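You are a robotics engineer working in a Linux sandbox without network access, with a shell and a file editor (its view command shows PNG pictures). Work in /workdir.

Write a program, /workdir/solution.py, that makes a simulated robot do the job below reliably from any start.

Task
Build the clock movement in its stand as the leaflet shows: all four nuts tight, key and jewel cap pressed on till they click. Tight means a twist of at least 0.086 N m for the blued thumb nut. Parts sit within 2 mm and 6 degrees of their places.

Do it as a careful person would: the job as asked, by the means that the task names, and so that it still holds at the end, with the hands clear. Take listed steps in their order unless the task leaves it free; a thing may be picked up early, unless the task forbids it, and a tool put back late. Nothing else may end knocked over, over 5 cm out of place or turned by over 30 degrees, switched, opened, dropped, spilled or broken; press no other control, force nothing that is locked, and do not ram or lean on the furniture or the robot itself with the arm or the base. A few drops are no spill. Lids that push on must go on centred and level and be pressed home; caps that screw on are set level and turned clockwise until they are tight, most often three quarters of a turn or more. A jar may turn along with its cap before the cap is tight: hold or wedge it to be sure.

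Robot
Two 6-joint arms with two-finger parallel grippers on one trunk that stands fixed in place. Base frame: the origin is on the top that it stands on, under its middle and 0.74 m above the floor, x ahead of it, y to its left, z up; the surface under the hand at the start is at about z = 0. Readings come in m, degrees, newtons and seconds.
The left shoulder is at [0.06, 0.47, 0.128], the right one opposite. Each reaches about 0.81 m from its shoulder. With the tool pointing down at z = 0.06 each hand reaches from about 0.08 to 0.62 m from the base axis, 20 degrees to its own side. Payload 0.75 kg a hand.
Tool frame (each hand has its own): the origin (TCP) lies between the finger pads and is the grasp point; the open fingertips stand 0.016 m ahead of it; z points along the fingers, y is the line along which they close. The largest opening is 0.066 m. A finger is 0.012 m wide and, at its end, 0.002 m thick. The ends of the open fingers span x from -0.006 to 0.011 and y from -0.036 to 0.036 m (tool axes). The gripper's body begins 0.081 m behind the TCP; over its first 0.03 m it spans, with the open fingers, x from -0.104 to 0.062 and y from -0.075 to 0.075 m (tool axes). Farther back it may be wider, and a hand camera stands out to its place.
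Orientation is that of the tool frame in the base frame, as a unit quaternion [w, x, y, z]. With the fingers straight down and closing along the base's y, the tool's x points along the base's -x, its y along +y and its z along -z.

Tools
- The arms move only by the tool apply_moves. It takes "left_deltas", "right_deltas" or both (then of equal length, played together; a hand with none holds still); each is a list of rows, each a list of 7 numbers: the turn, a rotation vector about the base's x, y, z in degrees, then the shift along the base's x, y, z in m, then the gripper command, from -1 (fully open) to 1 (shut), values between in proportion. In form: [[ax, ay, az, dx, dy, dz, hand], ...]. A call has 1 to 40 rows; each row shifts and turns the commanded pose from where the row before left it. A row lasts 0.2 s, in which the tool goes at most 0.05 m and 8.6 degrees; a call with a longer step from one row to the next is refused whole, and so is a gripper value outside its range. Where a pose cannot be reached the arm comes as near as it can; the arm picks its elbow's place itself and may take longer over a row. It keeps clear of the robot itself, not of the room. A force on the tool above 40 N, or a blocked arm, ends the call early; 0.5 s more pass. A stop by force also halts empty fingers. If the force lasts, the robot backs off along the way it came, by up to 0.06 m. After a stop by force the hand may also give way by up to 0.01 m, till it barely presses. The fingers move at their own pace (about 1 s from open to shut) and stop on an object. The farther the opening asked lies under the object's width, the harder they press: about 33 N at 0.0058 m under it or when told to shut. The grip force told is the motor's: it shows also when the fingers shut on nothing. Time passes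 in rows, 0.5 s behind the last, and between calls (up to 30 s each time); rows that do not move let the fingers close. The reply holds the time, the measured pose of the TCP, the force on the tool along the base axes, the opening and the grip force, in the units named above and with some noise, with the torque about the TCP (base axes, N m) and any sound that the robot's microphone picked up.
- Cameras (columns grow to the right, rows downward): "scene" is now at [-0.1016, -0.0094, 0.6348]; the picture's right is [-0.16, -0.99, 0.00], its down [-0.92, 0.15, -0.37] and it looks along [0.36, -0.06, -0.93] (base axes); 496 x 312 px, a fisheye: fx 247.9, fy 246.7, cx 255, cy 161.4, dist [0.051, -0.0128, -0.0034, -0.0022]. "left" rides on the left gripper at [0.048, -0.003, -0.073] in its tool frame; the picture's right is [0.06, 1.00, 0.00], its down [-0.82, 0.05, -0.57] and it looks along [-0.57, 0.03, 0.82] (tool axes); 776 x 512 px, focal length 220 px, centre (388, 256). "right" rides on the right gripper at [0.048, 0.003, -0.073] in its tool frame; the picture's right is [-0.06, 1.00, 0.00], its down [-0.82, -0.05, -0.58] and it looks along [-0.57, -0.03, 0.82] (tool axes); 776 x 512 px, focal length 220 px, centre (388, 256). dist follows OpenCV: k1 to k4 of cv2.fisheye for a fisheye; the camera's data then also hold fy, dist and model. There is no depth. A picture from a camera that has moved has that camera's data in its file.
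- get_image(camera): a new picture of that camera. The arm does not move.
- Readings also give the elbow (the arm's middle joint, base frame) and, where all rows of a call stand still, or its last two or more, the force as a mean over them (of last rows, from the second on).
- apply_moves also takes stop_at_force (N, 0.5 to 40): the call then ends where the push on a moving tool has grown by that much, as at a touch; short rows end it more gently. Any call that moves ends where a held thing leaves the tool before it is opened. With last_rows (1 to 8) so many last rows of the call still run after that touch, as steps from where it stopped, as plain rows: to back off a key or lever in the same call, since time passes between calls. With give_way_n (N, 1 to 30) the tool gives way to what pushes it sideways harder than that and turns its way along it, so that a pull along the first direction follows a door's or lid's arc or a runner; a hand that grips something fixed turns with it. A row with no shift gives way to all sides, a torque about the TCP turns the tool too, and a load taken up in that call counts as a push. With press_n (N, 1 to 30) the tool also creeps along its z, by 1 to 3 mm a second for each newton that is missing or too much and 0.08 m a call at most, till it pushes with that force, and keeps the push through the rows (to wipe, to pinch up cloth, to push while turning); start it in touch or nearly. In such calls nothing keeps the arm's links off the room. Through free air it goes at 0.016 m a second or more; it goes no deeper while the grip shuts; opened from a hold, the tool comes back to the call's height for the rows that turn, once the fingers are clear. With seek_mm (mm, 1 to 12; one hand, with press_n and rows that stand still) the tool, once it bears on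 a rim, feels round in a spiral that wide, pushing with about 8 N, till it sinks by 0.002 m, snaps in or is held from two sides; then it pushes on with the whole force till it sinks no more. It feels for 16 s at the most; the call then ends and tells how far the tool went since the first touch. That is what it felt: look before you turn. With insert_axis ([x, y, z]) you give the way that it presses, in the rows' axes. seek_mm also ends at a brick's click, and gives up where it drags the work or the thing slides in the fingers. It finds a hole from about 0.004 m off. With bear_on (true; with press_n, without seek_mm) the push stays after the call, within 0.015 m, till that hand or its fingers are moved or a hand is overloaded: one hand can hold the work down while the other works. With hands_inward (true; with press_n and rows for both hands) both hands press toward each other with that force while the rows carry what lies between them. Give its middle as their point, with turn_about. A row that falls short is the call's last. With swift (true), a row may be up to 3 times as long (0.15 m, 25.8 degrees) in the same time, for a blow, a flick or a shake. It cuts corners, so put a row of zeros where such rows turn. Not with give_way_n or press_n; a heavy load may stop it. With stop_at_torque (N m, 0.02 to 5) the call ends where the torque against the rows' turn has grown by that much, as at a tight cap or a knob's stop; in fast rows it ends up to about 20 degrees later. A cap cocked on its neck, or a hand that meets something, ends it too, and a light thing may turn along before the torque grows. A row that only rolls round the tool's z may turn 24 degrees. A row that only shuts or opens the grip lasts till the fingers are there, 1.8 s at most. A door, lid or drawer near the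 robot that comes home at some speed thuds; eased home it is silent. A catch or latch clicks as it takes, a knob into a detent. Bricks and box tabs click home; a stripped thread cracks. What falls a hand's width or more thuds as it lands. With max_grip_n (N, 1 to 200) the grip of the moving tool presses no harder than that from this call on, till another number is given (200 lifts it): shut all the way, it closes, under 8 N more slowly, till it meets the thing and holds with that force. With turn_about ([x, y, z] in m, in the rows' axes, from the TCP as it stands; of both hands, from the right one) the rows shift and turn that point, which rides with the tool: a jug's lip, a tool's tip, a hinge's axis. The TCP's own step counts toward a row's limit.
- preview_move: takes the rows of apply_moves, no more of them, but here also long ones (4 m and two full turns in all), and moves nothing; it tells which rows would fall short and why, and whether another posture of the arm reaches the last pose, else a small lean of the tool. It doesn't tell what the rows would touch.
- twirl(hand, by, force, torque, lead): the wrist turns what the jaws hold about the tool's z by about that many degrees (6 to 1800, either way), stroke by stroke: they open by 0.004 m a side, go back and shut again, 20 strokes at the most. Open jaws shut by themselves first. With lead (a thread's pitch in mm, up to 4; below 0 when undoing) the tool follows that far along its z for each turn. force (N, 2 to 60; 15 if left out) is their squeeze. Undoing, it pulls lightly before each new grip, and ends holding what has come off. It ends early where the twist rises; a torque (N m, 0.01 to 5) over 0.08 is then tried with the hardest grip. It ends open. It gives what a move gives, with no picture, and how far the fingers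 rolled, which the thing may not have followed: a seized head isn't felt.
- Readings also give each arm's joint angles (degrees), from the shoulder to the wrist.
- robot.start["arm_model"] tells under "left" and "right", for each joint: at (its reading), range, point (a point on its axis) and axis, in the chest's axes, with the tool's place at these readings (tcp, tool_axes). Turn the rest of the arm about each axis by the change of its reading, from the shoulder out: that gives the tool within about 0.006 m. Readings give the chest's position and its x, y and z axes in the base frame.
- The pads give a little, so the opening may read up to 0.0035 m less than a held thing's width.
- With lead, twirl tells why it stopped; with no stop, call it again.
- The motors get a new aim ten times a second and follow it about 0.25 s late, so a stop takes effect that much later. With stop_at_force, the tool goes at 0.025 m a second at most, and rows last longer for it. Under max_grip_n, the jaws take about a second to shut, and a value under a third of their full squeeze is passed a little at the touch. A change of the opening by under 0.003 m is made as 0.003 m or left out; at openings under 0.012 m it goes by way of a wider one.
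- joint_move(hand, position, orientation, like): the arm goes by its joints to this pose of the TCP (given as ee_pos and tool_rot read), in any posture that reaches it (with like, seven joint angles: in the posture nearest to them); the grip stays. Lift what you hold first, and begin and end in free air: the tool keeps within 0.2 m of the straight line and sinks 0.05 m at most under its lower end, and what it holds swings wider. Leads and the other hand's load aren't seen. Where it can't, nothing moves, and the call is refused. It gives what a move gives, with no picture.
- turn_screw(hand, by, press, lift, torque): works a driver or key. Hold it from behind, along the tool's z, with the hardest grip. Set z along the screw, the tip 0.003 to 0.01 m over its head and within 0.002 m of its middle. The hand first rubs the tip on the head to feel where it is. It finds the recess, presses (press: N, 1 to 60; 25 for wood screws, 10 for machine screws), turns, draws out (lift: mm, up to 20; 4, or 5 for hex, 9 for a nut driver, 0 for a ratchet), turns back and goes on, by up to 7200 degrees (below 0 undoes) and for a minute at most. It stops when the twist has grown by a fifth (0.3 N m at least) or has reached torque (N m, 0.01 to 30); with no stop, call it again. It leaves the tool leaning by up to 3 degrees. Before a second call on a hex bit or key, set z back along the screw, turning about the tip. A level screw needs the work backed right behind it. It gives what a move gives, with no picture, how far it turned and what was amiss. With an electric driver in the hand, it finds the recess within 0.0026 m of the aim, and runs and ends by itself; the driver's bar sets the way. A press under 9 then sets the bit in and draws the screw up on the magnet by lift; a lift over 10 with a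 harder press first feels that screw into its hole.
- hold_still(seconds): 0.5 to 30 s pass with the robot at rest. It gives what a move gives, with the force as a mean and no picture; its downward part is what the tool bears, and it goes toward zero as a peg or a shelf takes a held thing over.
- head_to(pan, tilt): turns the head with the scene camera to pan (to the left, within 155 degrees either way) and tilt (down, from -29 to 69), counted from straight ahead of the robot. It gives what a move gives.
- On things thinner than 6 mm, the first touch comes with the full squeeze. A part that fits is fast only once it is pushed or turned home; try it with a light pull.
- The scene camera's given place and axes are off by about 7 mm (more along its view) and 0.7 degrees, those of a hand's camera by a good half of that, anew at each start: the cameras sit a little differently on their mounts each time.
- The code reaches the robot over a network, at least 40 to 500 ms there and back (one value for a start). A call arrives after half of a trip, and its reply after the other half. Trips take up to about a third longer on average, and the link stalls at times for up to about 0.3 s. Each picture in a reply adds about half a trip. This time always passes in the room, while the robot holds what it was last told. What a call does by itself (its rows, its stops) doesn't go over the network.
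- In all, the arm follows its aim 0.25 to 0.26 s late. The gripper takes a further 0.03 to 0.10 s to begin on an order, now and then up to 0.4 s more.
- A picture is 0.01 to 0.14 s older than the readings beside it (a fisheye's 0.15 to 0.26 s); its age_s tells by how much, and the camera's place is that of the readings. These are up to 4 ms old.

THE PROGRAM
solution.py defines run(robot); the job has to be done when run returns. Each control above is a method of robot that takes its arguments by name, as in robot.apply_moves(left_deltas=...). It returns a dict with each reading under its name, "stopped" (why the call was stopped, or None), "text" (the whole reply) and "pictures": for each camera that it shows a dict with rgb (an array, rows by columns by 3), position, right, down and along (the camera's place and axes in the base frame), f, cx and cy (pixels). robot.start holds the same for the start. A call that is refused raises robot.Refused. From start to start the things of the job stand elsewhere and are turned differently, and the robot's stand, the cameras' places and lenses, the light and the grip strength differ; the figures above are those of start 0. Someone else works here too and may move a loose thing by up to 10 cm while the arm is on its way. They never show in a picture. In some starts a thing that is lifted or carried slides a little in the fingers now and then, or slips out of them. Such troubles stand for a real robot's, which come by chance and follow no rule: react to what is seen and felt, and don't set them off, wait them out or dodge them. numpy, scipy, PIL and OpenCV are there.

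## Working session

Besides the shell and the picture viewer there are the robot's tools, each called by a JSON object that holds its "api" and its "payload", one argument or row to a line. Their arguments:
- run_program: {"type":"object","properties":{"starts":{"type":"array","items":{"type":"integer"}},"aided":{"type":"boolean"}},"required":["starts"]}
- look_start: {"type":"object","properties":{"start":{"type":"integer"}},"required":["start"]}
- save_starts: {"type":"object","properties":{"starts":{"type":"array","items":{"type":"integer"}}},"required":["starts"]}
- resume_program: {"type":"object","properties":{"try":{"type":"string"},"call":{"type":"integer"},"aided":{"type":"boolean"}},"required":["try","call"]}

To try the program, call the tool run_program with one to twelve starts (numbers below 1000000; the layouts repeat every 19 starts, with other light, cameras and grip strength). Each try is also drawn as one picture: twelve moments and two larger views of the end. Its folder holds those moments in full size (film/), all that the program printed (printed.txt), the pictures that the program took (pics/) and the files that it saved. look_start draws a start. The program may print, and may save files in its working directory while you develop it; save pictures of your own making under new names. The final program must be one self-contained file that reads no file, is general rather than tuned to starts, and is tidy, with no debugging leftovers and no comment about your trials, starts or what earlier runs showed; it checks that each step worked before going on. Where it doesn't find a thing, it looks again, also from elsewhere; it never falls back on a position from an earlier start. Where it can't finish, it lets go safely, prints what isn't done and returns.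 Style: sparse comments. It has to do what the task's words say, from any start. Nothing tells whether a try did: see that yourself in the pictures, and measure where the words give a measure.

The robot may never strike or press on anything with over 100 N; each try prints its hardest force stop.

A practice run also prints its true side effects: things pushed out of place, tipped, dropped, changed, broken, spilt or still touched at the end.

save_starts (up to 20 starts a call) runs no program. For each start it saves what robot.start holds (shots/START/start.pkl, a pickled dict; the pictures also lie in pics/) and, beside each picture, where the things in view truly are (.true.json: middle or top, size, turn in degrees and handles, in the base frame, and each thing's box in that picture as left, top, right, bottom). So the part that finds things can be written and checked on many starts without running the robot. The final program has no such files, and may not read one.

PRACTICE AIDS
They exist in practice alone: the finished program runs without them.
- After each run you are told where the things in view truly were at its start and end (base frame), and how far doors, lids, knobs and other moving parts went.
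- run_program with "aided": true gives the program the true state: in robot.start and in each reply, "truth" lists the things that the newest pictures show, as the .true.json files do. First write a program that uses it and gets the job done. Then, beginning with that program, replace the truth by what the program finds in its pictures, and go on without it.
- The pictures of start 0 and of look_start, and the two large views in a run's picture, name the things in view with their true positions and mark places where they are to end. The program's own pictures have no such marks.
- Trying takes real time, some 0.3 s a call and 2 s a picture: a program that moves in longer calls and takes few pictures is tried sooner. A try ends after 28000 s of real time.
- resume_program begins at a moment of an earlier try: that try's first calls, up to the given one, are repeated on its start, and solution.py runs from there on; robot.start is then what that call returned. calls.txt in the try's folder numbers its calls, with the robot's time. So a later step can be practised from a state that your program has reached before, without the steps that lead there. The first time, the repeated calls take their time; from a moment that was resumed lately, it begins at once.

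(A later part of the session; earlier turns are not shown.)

View /workdir/v/a.png

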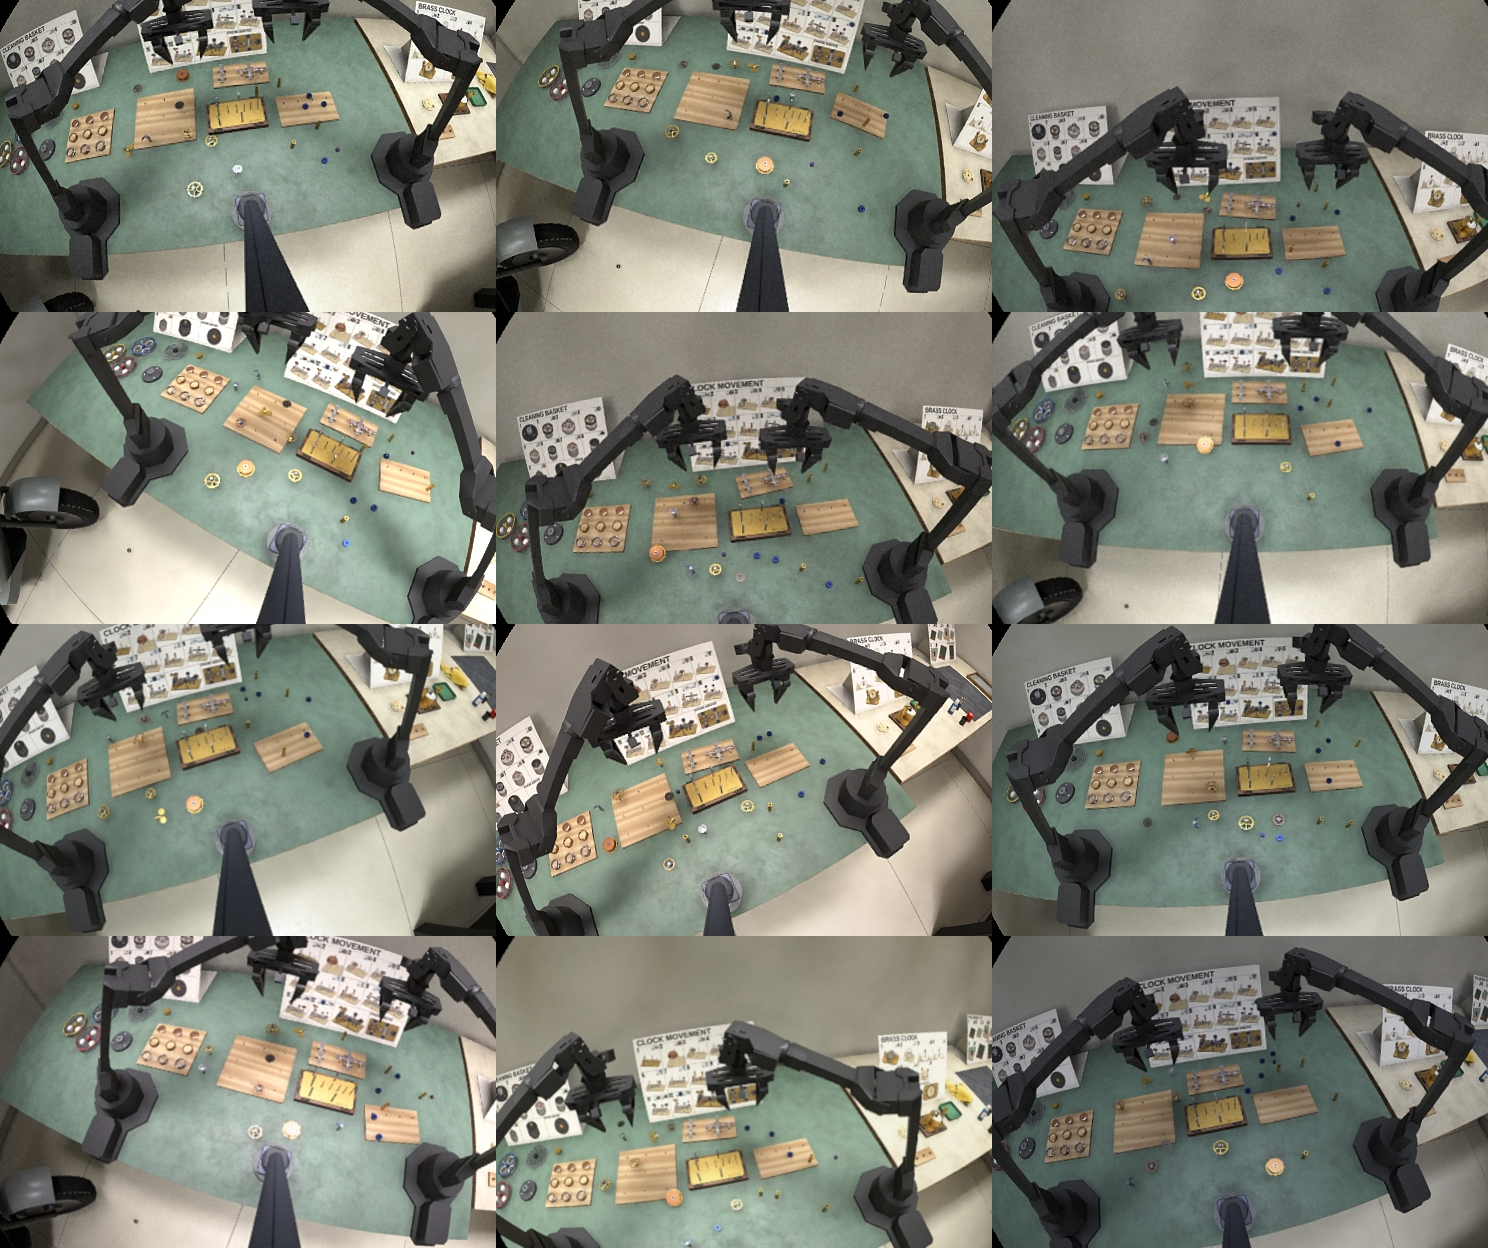

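View /workdir/v/b.png

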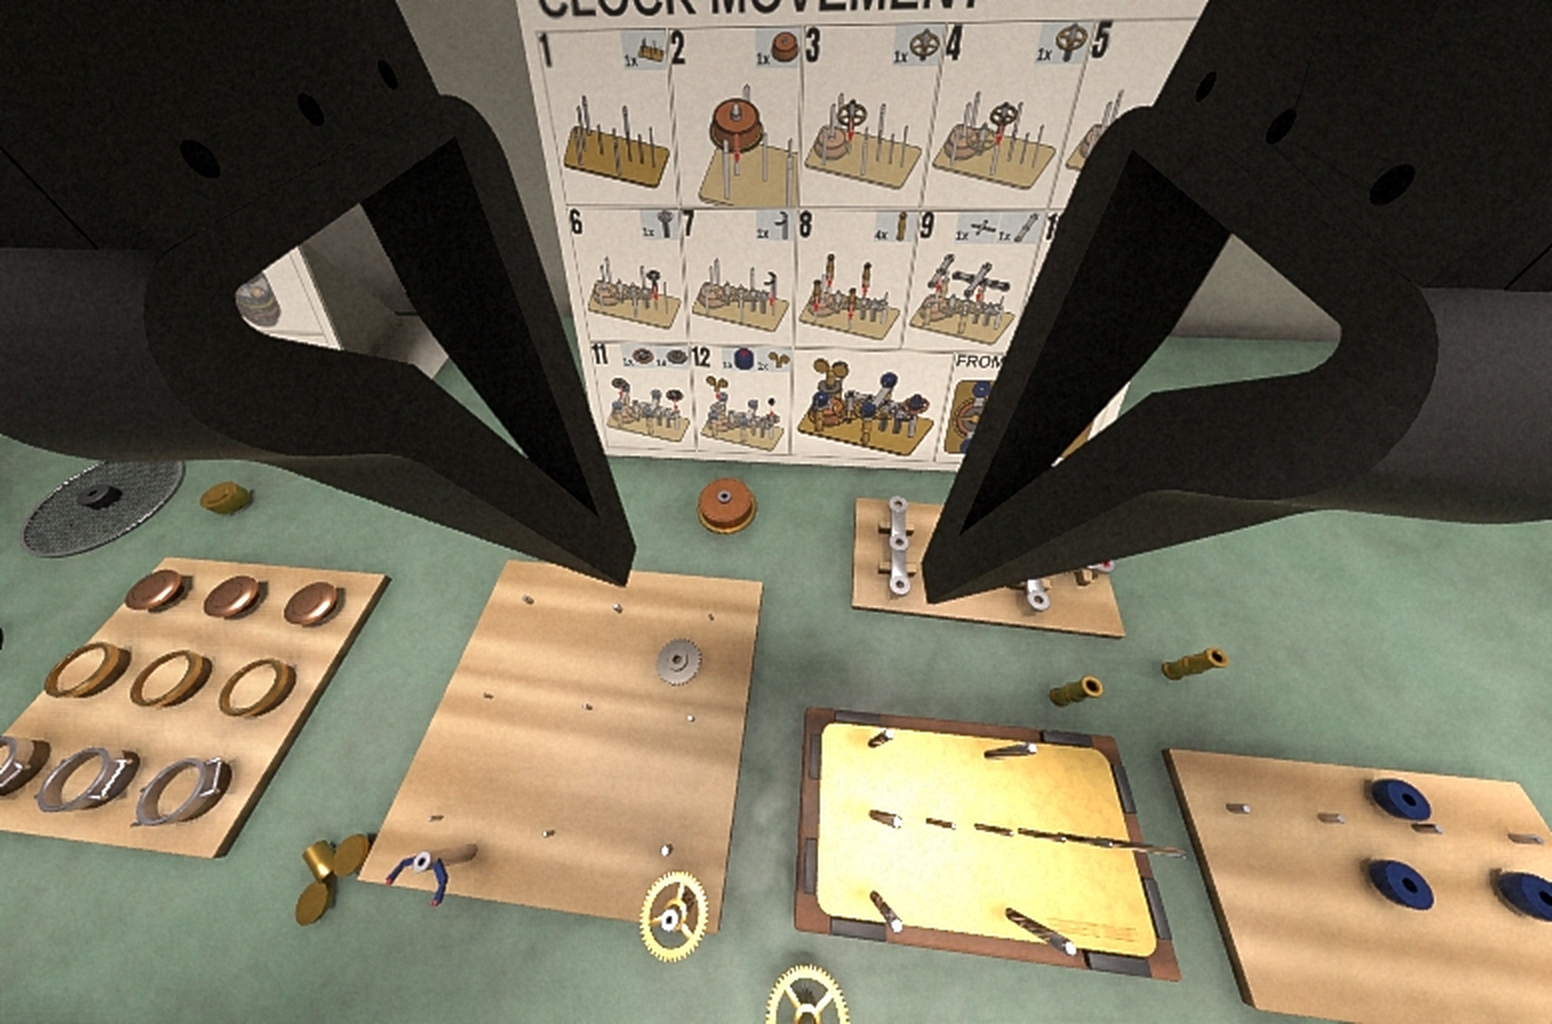

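```bash
cd /workdir; python3 -c "
import json,glob,collections
by=collections.defaultdict(list)
for s in range(19):
    seen={}
    for c in ['scene','left','right']:
        for t in json.load(open(f'shots/{s}/pics/000_{c}.true.json'))['things']:
            seen[(t['name'],tuple(t['centre']))]=t
    for k,t in seen.items():
        by[t['name']].append((s,t))
for n,l in by.items():
    print(n,len(l),l[0][1]['size'])
    import numpy as np
    c=np.array([t['centre'] for s,t in l]); print('   range',c.min(0),c.max(0))
    for s,t in l:
        if t['tilt'] or t['foot_top_z'][0] not in (0,0.008,0.018): print('     ',s,t['centre'],t['yaw'],t['tilt'],t['foot_top_z'])
"
```

```text
spring barrel 19 [0.048, 0.048, 0.02]
   range [ 0.099 -0.129  0.01 ] [0.503 0.336 0.017]
      4 [0.221, 0.199, 0.015] 135.0 15 [-0.003, 0.033]
      5 [0.234, 0.115, 0.017] -15.0 20 [-0.003, 0.036]
      10 [0.221, 0.133, 0.017] 101.0 22 [-0.003, 0.037]
      18 [0.423, 0.336, 0.014] -169.0 12 [-0.003, 0.03]
large clock wheel 19 [0.041, 0.04, 0.037]
   range [ 0.055 -0.029  0.019] [0.557 0.353 0.027]
medium clock wheel 19 [0.035, 0.034, 0.037]
   range [ 0.051 -0.161  0.019] [0.481 0.364 0.027]
small clock wheel 19 [0.03, 0.029, 0.037]
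   range [ 0.104 -0.113  0.019] [0.489 0.326 0.027]
escape wheel 19 [0.023, 0.022, 0.037]
   range [ 0.079 -0.17   0.019] [0.484 0.366 0.027]
pallet anchor 17 [0.017, 0.031, 0.037]
   range [ 0.084 -0.149  0.005] [0.476 0.344 0.027]
      14 [0.261, 0.344, 0.005] -62.0 73 [-0.009, 0.018]
brass pillar 63 [0.011, 0.011, 0.038]
   range [ 0.062 -0.453  0.019] [0.516 0.126 0.027]
straight bridge 19 [0.014, 0.08, 0.005]
   range [ 0.366 -0.084  0.02 ] [0.464 0.06  0.02 ]
cross bridge 19 [0.099, 0.08, 0.005]
   range [ 0.363 -0.179  0.021] [ 0.468 -0.036  0.021]
ratchet wheel 19 [0.029, 0.029, 0.008]
   range [ 0.136 -0.082  0.004] [0.55  0.362 0.012]
      11 [0.227, 0.151, 0.01] 103.0 35 [-0.003, 0.024]
balance wheel 19 [0.032, 0.031, 0.009]
   range [ 0.059 -0.123  0.005] [0.49  0.369 0.014]
      2 [0.414, 0.11, 0.006] 30.0 15 [-0.004, 0.016]
      3 [0.258, 0.278, 0.014] 120.0 0 [0.009, 0.018]
blued thumb nut 47 [0.019, 0.019, 0.011]
   range [ 0.046 -0.452  0.006] [0.496 0.03  0.014]
      3 [0.378, -0.164, 0.009] -76.0 90 [-0.004, 0.023]
winding key 4 [0.044, 0.01, 0.031]
   range [0.12  0.056 0.005] [0.469 0.161 0.013]
      4 [0.469, 0.161, 0.005] -104.0 91 [0.0, 0.01]
      7 [0.241, 0.056, 0.013] -151.0 91 [0.008, 0.018]
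      8 [0.422, 0.128, 0.013] 162.0 98 [-0.004, 0.029]
      12 [0.12, 0.057, 0.005] 163.0 91 [0.0, 0.01]
jewel cap 1 [0.012, 0.012, 0.008]
   range [ 0.386 -0.224  0.004] [ 0.386 -0.224  0.004]
pillar plate 1 [0.156, 0.084, 0.066]
   range [ 0.24  -0.05   0.053] [ 0.24  -0.05   0.053]
      12 [0.24, -0.05, 0.053] -90.0 0 [0.02, 0.086]
```

{"api": "look_start", "payload": {
  "start": 4
}}

```text
time_s: 0.0
left_ee_pos: [0.3497, 0.0468, 0.2284]
left_tool_rot: [-0.003, 0.003, 1.0, 0.006]
left_force: [-1.9, 2.8, -0.9]
left_torque: [-0.02, -0.02, -0.02]
left_width: 0.066
left_grip_force: 0.0
left_joint angles: [55.6, 38.7, 0.0, 31.2, 0.0, 110.9, 55.2]
left_elbow: [0.192, 0.277, 0.3249]
right_ee_pos: [0.3085, -0.1705, 0.2291]
right_tool_rot: [-0.005, -0.002, 1.0, -0.006]
right_force: [0.2, -0.3, -0.5]
right_torque: [-0.01, -0.01, 0.0]
right_width: 0.066
right_grip_force: 0.1
right_joint angles: [50.3, 6.4, 0.0, 81.8, 0.0, 92.7, 50.0]
right_elbow: [0.1191, -0.3992, 0.4201]
chest position: [-0.0001, -0.0, 0.128]
chest axes: [[1.0, -0.0002, 0.0], [0.0002, 1.0, 0.0], [0.0, 0.0, 1.0]]
head pan, tilt: [-8.6, 48.7]
pictures: runs/002_start4/pics/000_scene.png, runs/002_start4/pics/000_right.png, runs/002_start4/pics/000_left.png
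```

View /workdir/runs/002_start4/pics/000_left.png

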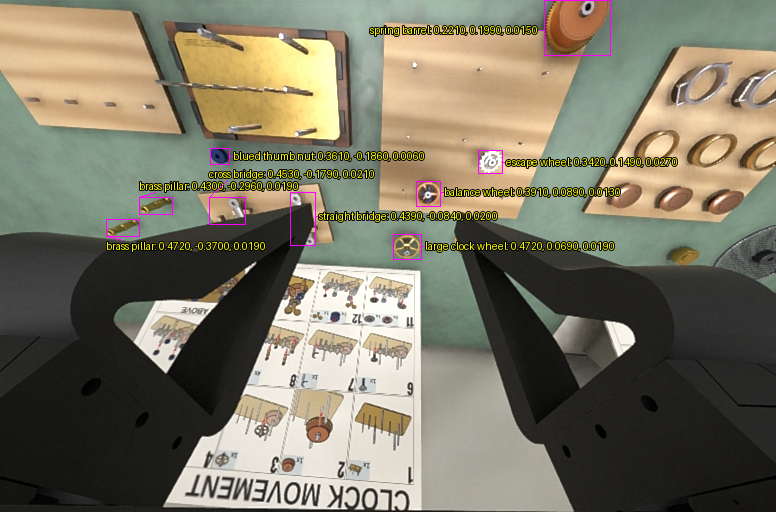

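View /workdir/runs/002_start4/pics/000_right.png

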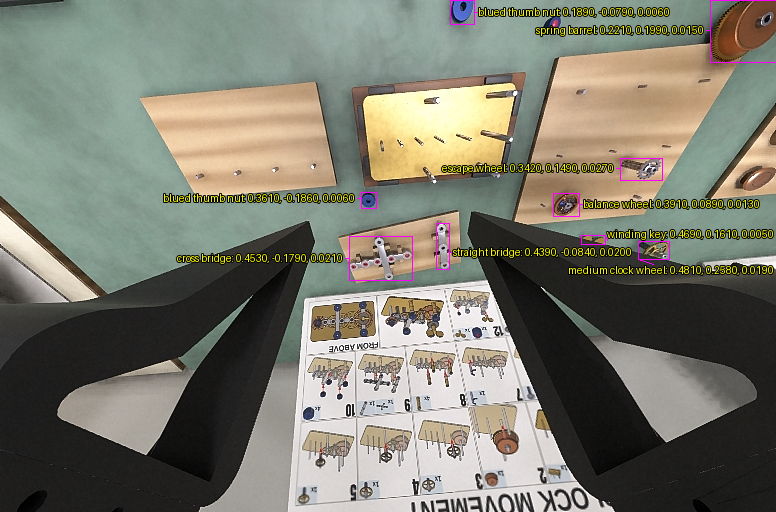

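```bash
cd /workdir; cat > solution.py <<'E'
import numpy as np, os, sys, time
from scipy.spatial.transform import Rotation as Rot
def R_of(q): return Rot.from_quat([q[1],q[2],q[3],q[0]]).as_matrix()
DOWN=np.diag([-1.,1,-1])
def run(robot):
    print(os.getcwd(), os.listdir('.'), sys.path, os.cpu_count(), __file__ if '__file__' in globals() else None)
    print(os.path.exists('/workdir/start0'))
    print([a for a in dir(robot)])
    st={'r':robot.start}
    print(robot.start.get('truth'))
    def go(h,p,R,g=-1):
        r=st['r']
        p0=np.array(r[h+'_ee_pos']);R0=R_of(r[h+'_tool_rot'])
        rv=np.degrees(Rot.from_matrix(R@R0.T).as_rotvec());d=np.array(p)-p0
        n=int(max(np.linalg.norm(rv)/8,np.linalg.norm(d)/0.03))+1
        rows=[list(rv/n)+list(d/n)+[g]]*n
        r=robot.apply_moves(**{h+'_deltas':rows});st['r']=r
        print('go',p,'->',r[h+'_ee_pos'],np.degrees(Rot.from_matrix(R@R_of(r[h+'_tool_rot']).T).as_rotvec()).round(2),r['stopped'],list(r['pictures']),r['time_s'])
        return r
    def pitch(a): return Rot.from_euler('y',-a,degrees=True).as_matrix()@DOWN
    r=go('right',[0.3,-0.3,0.25],DOWN)
    print(r['text'])
    for y in (0.12,0.02,-0.08):
        for z in (0.22,0.15,0.09):
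            go('left',[0.49,y,z],pitch(35))
            r=robot.get_image(camera='left')
    print(r['text']); print(r.keys()); print(r.get('truth'))
    go('left',[0.40,-0.03,0.2],DOWN)
    go('left',[0.43,-0.03,0.07],DOWN); r=robot.get_image(camera='left')
    go('left',[0.43,-0.03,0.14],DOWN)
    go('left',[0.28,-0.03,0.14],DOWN); r=robot.get_image(camera='left')
    go('left',[0.25,-0.03,0.12],DOWN); r=robot.get_image(camera='left')
    print(r.get('truth'))
    go('left',[0.25,-0.03,0.2],DOWN)
E
```

```text
(no output)
```

{"api": "run_program", "payload": {
  "starts": [0],
  "aided": true
}}

```text
start 0: the program ran to its end; ended at 30 s after 28 calls; force stops 0; side effects: none; picture: runs/003_start0/film.png
truly, at the start (base frame, m): spring barrel middle [0.487, 0.16, 0.01], turned 86.0 degrees; large clock wheel middle [0.081, 0.137, 0.019], turned 92.0 degrees; medium clock wheel middle [0.212, 0.08, 0.019], turned -45.0 degrees; small clock wheel middle [0.243, 0.143, 0.027], turned -128.0 degrees; escape wheel middle [0.115, 0.019, 0.019], turned -104.0 degrees; pallet anchor middle [0.247, 0.266, 0.027], turned -11.0 degrees; brass pillar middle [0.362, -0.071, 0.019], turned 58.0 degrees; brass pillar middle [0.385, -0.147, 0.019], turned -130.0 degrees; brass pillar middle [0.215, -0.227, 0.019], turned -177.0 degrees; straight bridge middle [0.454, 0.028, 0.02], turned -92.0 degrees; cross bridge middle [0.451, -0.069, 0.021], turned -92.0 degrees; ratchet wheel middle [0.361, 0.172, 0.012], turned 174.0 degrees; balance wheel middle [0.473, 0.326, 0.005], turned 71.0 degrees; blued thumb nut middle [0.286, -0.208, 0.014], turned 103.0 degrees; blued thumb nut middle [0.287, -0.268, 0.014], turned 71.0 degrees; blued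 thumb nut middle [0.323, -0.23, 0.014], turned 120.0 degrees
truly, at the end (base frame, m): spring barrel middle [0.487, 0.16, 0.01], turned 86.0 degrees; large clock wheel middle [0.081, 0.137, 0.019], turned 92.0 degrees; medium clock wheel middle [0.212, 0.08, 0.019], turned -45.0 degrees; small clock wheel middle [0.243, 0.143, 0.027], turned -128.0 degrees; escape wheel middle [0.115, 0.019, 0.019], turned -104.0 degrees; pallet anchor middle [0.247, 0.266, 0.027], turned -11.0 degrees; brass pillar middle [0.362, -0.071, 0.019], turned 58.0 degrees; brass pillar middle [0.385, -0.147, 0.019], turned -130.0 degrees; brass pillar middle [0.165, -0.141, 0.019], turned -171.0 degrees; brass pillar middle [0.215, -0.227, 0.019], turned -177.0 degrees; straight bridge middle [0.454, 0.028, 0.02], turned -92.0 degrees; cross bridge middle [0.451, -0.069, 0.021], turned -92.0 degrees; ratchet wheel middle [0.361, 0.172, 0.012], turned 174.0 degrees; balance wheel middle [0.473, 0.326, 0.005], turned 71.0 degrees; blued thumb nut middle [0.286, -0.208, 0.014], turned 103.0 degrees; blued thumb nut middle [0.287, -0.268, 0.014], turned 71.0 degrees
6.2
go [0.25, -0.03, 0.12] -> [0.248, -0.0289, 0.1206] [-0.46 -0.11  0.  ] None [] 28.0
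[{'name': 'spring barrel', 'centre': [0.487, 0.16, 0.01], 'size': [0.048, 0.048, 0.02], 'yaw': 86.0, 'tilt': 0, 'foot_top_z': [0.0, 0.02]}, {'name': 'large clock wheel', 'centre': [0.081, 0.137, 0.019], 'size': [0.041, 0.04, 0.037], 'yaw': 92.0, 'tilt': 0, 'foot_top_z': [0.0, 0.037]}, {'name': 'medium clock wheel', 'centre': [0.212, 0.08, 0.019], 'size': [0.035, 0.034, 0.037], 'yaw': -45.0, 'tilt': 0, 'foot_top_z': [0.0, 0.037]}, {'name': 'small clock wheel', 'centre': [0.243, 0.143, 0.027], 'size': [0.03, 0.029, 0.037], 'yaw': -128.0, 'tilt': 0, 'foot_top_z': [0.008, 0.045]}, {'name': 'escape wheel', 'centre': [0.115, 0.019, 0.019], 'size': [0.023, 0.022, 0.037], 'yaw': -104.0, 'tilt': 0, 'foot_top_z': [0.0, 0.037]}, {'name': 'pallet anchor', 'centre': [0.247, 0.266, 0.027], 'size': [0.017, 0.031, 0.037], 'yaw': -11.0, 'tilt': 0, 'foot_top_z': [0.008, 0.045]}, {'name': 'brass pillar', 'centre': [0.362, -0.071, 0.019], 'size': [0.011, 0.011, 0.038], 'yaw': 58.0, 'tilt': 0, 'foot_top_z': [0.0, 0.038]}, {'name': 'brass pillar', 'centre': [0.385, -0.147, 0.019], 'size': [0.011, 0.011, 0.038], 'yaw': -130.0, 'tilt': 0, 'foot_top_z': [0.0, 0.038]}, {'name': 'brass pillar', 'centre': [0.165, -0.141, 0.019], 'size': [0.011, 0.011, 0.038], 'yaw': -171.0, 'tilt': 0, 'foot_top_z': [0.0, 0.038]}, {'name': 'brass pillar', 'centre': [0.215, -0.227, 0.019], 'size': [0.011, 0.011, 0.038], 'yaw': -177.0, 'tilt': 0, 'foot_top_z': [0.0, 0.038]}, {'name': 'straight bridge', 'centre': [0.454, 0.028, 0.02], 'size': [0.014, 0.08, 0.005], 'yaw': -92.0, 'tilt': 0, 'foot_top_z': [0.018, 0.023]}, {'name': 'cross bridge', 'centre': [0.451, -0.069, 0.021], 'size': [0.099, 0.08, 0.005], 'yaw': -92.0, 'tilt': 0, 'foot_top_z': [0.018, 0.023]}, {'name': 'ratchet wheel', 'centre': [0.361, 0.172, 0.012],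 'size': [0.029, 0.029, 0.008], 'yaw': 174.0, 'tilt': 0, 'foot_top_z': [0.008, 0.016]}, {'name': 'balance wheel', 'centre': [0.473, 0.326, 0.005], 'size': [0.032, 0.031, 0.009], 'yaw': 71.0, 'tilt': 0, 'foot_top_z': [0.0, 0.009]}, {'name': 'blued thumb nut', 'centre': [0.286, -0.208, 0.014], 'size': [0.019, 0.019, 0.011], 'yaw': 103.0, 'tilt': 0, 'foot_top_z': [0.008, 0.019]}, {'name': 'blued thumb nut', 'centre': [0.287, -0.268, 0.014], 'size': [0.019, 0.019, 0.011], 'yaw': 71.0, 'tilt': 0, 'foot_top_z': [0.008, 0.019]}]
go [0.25, -0.03, 0.2] -> [0.2504, -0.0312, 0.212] [ 1.38  0.46 -0.11] None [] 29.9
```

```bash
cd /workdir; ls -R runs/003_start0; cut -c1-600 runs/003_start0/printed.txt; cat runs/003_start0/calls.txt | cut -c1-200
```

```text
runs/003_start0:
calls.txt
film
film.png
pics
printed.txt
solution.py

runs/003_start0/film:
00_0s.png
01_6s.png
02_6s.png
03_13s.png
04_13s.png
05_18s.png
06_18s.png
07_24s.png
08_24s.png
09_30s.png
10_30s.png
11_30s.png

runs/003_start0/pics:
000_left.json
000_left.png
000_right.json
000_right.png
000_scene.json
000_scene.png
003_left.json
003_left.png
006_left.json
006_left.png
008_left.json
008_left.png
010_left.json
010_left.png
013_left.json
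013_left.png
015_left.json
015_left.png
017_left.json
017_left.png
020_left.json
020_left.png
022_left.json
022_left.png
025_left.json
025_left.png
029_left.json
029_left.png
031_left.json
031_left.png
True
['Refused', '__class__', '__delattr__', '__dict__', '__dir__', '__doc__', '__eq__', '__firstlineno__', '__format__', '__ge__', '__getattr__', '__getattribute__', '__getstate__', '__gt__', '__hash__', '__init__', '__init_subclass__', '__le__', '__lt__', '__module__', '__ne__', '__new__', '__reduce__', '__reduce_ex__', '__repr__', '__setattr__', '__sizeof__', '__static_attributes__', '__str__', '__subclasshook__', '__weakref__', '_answer', '_n', 'start']
[{'name': 'spring barrel', 'centre': [0.487, 0.16, 0.01], 'size': [0.048, 0.048, 0.02], 'yaw': 86.0, 'tilt': 0, 'foot_top_z': [0.0, 0.02]}, {'name': 'large clock wheel', 'centre': [0.081, 0.137, 0.019], 'size': [0.041, 0.04, 0.037], 'yaw': 92.0, 'tilt': 0, 'foot_top_z': [0.0, 0.037]}, {'name': 'medium clock wheel', 'centre': [0.212, 0.08, 0.019], 'size': [0.035, 0.034, 0.037], 'yaw': -45.0, 'tilt': 0, 'foot_top_z': [0.0, 0.037]}, {'name': 'small clock wheel', 'centre': [0.243, 0.143, 0.027], 'size': [0.03, 0.029, 0.037], 'yaw': -128.0, 'tilt': 0, 'foot_top_z': [0.008, 0.045]}, {'name': 'escape
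go [0.3, -0.3, 0.25] -> [0.2995, -0.2989, 0.2529] [-0.11 -0.34  0.23] None [] 1.9
time_s: 1.9
left_ee_pos: [0.3397, 0.0937, 0.2283]
left_tool_rot: [-0.004, 0.003, 1.0, 0.006]
left_force: [2.6, -3.9, 2.6]
left_torque: [0.24, 0.14, 0.01]
left_width: 0.066
left_grip_force: 0.0
left_joint angles: [53.4, 24.0, 0.0, 56.4, 0.0, 100.6, 53.0]
left_elbow: [0.165, 0.3281, 0.378]
right_ee_pos: [0.2995, -0.2989, 0.2529]
right_tool_rot: [-0.003, 0.002, 1.0, 0.001]
right_force: [6.5, 4.7, 3.6]
right_torque: [-0.08, 0.24, -0.02]
right_width: 0.066
right_grip_force: 0.0
right_joint angles: [35.4, -12.0, 0.0, 98.4, 0.2, 93.8, 35.6]
right_elbow: [0.0572, -0.472, 0.4343]
right joints allow a turn about the tool's z of: [140.0, -210.0]
chest position: [0.0001, -0.0001, 0.128]
chest axes: [[1.0, 0.0, 0.0], [0.0, 1.0, 0.0], [0.0, 0.0, 1.0]]
head pan, tilt: [-9.2, 68.5]
go [0.49, 0.12, 0.22] -> [0.4894, 0.1187, 0.2148] [-0.5  -1.17  0.44] None [] 4.0
go [0.49, 0.12, 0.15] -> [0.4903, 0.1228, 0.1536] [ 0.21  0.64 -0.29] None [] 6.0
go [0.49, 0.12, 0.09] -> [0.4894, 0.1204, 0.0958] [ 0.87  0.75 -0.09] None [] 8.0
go [0.49, 0.02, 0.22] -> [0.4904, 0.0207, 0.2134] [-0.86 -0.31  0.45] None [] 10.7
go [0.49, 0.02, 0.15] -> [0.4914, 0.0176, 0.1375] [-0.51 -0.92 -0.28] None [] 12.6
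go [0.49, 0.02, 0.09] -> [0.4887, 0.0226, 0.0875] [-0.44 -0.2  -0.14] None [] 14.4
go [0.49, -0.08, 0.22] -> [0.4878, -0.0173, 0.153] [0.8  0.75 0.13] None [] 16.6
go [0.49, -0.08, 0.15] -> [0.4879, -0.0172, 0.1535] [0.87 0.89 0.28] None [] 18.1
go [0.49, -0.08, 0.09] -> [0.4875, -0.0183, 0.152] [0.76 0.75 0.24] None [] 19.6
taken
dict_keys(['stopped', 'text', 'taken', 'truth', 'pictures'])
[{'name': 'spring barrel', 'centre': [0.487, 0.16, 0.01], 'size': [0.048, 0.048, 0.02], 'yaw': 86.0, 'tilt': 0, 'foot_top_z': [0.0, 0.02]}, {'name': 'large clock wheel', 'centre': [0.081, 0.137, 0.019], 'size': [0.041, 0.04, 0.037], 'yaw': 92.0, 'tilt': 0, 'foot_top_z': [0.0, 0.037]}, {'name': 'medium clock wheel', 'centre': [0.212, 0.08, 0.019], 'size': [0.035, 0.034, 0.037], 'yaw': -45.0, 'tilt': 0, 'foot_top_z': [0.0, 0.037]}, {'name': 'small clock wheel', 'centre': [0.243, 0.143, 0.027], 'size': [0.03, 0.029, 0.037], 'yaw': -128.0, 'tilt': 0, 'foot_top_z': [0.008, 0.045]}, {'name': 'escape
go [0.4, -0.03, 0.2] -> [0.4866, -0.0184, 0.1502] [ 0.82 35.53  0.  ] None [] 21.2
go [0.43, -0.03, 0.07] -> [0.4835, -0.0191, 0.1479] [ 0.93 34.44  0.  ] None [] 22.3
go [0.43, -0.03, 0.14] -> [0.4806, -0.0184, 0.1455] [ 0.7  33.35 -0.12] None [] 23.9
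go [0.28, -0.03, 0.14] -> [0.2818, -0.0305, 0.1321] [-0.8   0.   -0.34] None [] 26.2
go [0.25, -0.03, 0.12] -> [0.248, -0.0289, 0.1206] [-0.46 -0.11  0.  ] None [] 28.0
[{'name': 'spring barrel', 'centre': [0.487, 0.16, 0.01], 'size': [0.048, 0.048, 0.02], 'yaw': 86.0, 'tilt': 0, 'foot_top_z': [0.0, 0.02]}, {'name': 'large clock wheel', 'centre': [0.081, 0.137, 0.019], 'size': [0.041, 0.04, 0.037], 'yaw': 92.0, 'tilt': 0, 'foot_top_z': [0.0, 0.037]}, {'name': 'medium clock wheel', 'centre': [0.212, 0.08, 0.019], 'size': [0.035, 0.034, 0.037], 'yaw': -45.0, 'tilt': 0, 'foot_top_z': [0.0, 0.037]}, {'name': 'small clock wheel', 'centre': [0.243, 0.143, 0.027], 'size': [0.03, 0.029, 0.037], 'yaw': -128.0, 'tilt': 0, 'foot_top_z': [0.008, 0.045]}, {'name': 'escape
go [0.25, -0.03, 0.2] -> [0.2504, -0.0312, 0.212] [ 1.38  0.46 -0.11] None [] 29.9
1 1.9 s apply_moves
2 4.0 s apply_moves
3 4.4 s get_image
4 6.0 s apply_moves
5 6.3 s get_image
6 8.0 s apply_moves
7 8.3 s get_image
8 10.7 s apply_moves
9 11.0 s get_image
10 12.6 s apply_moves
11 12.9 s get_image
12 14.4 s apply_moves
13 14.8 s get_image
14 16.6 s apply_moves
15 16.9 s get_image
16 18.1 s apply_moves
17 18.4 s get_image
18 19.6 s apply_moves
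19 20.0 s get_image
20 21.2 s apply_moves
21 22.3 s apply_moves
22 22.7 s get_image
23 23.9 s apply_moves
24 26.2 s apply_moves
25 26.5 s get_image
26 28.0 s apply_moves
27 28.3 s get_image
28 29.9 s apply_moves
```

View /workdir/runs/003_start0/film.png

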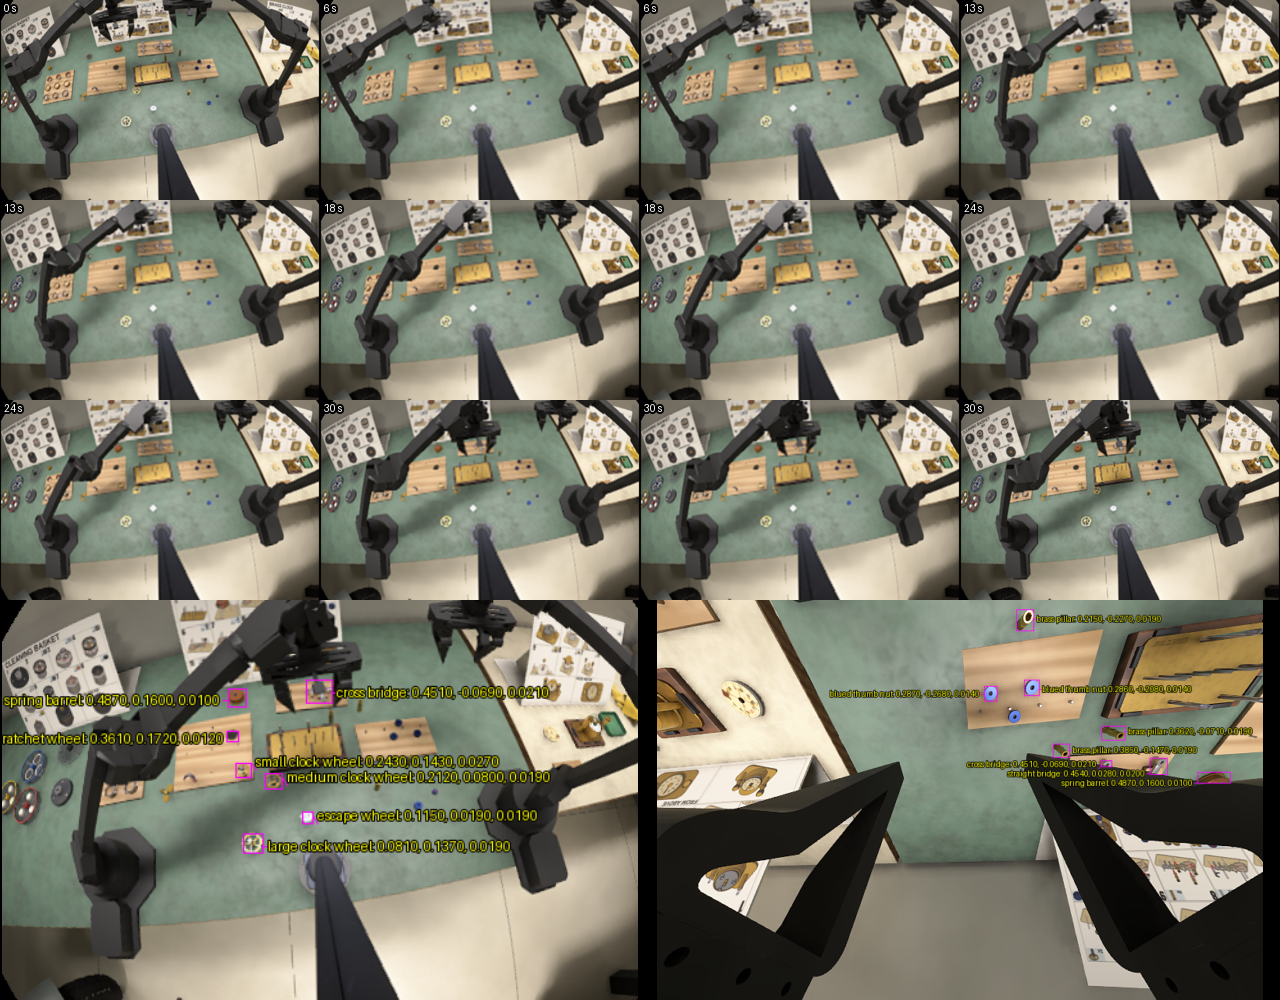

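```bash
cd /workdir; cat > show.py <<'E'
import sys
from PIL import Image
# usage: show.py out scale cols rot [crop=l,t,r,b] files...
out=sys.argv[1];sc=float(sys.argv[2]);cols=int(sys.argv[3]);rot=int(sys.argv[4]);fs=sys.argv[5:];crop=None
if fs[0].startswith('crop='): crop=tuple(map(int,fs[0][5:].split(',')));fs=fs[1:]
from PIL import ImageDraw
ims=[]
for f in fs:
    m=Image.open(f).convert('RGB')
    if crop: m=m.crop(crop)
    if rot: m=m.rotate(rot,expand=True)
    m=m.resize((int(m.width*sc),int(m.height*sc)),Image.LANCZOS)
    ImageDraw.Draw(m).text((2,2),f.split('/')[-1][:-4],fill=(255,255,0))
    ims.append(m)
w=max(m.width for m in ims);h=max(m.height for m in ims)
W=Image.new('RGB',(w*cols,h*((len(ims)+cols-1)//cols)))
for i,m in enumerate(ims): W.paste(m,((i%cols)*w,(i//cols)*h))
W.save(out)
E
P=runs/003_start0/pics; python3 show.py v/a.png 1 2 180 $P/003_left.png $P/006_left.png $P/008_left.png $P/010_left.png $P/013_left.png $P/015_left.png; python3 show.py v/b.png 1.5 1 180 $P/029_left.png $P/031_left.png
```

```text
(no output)
```

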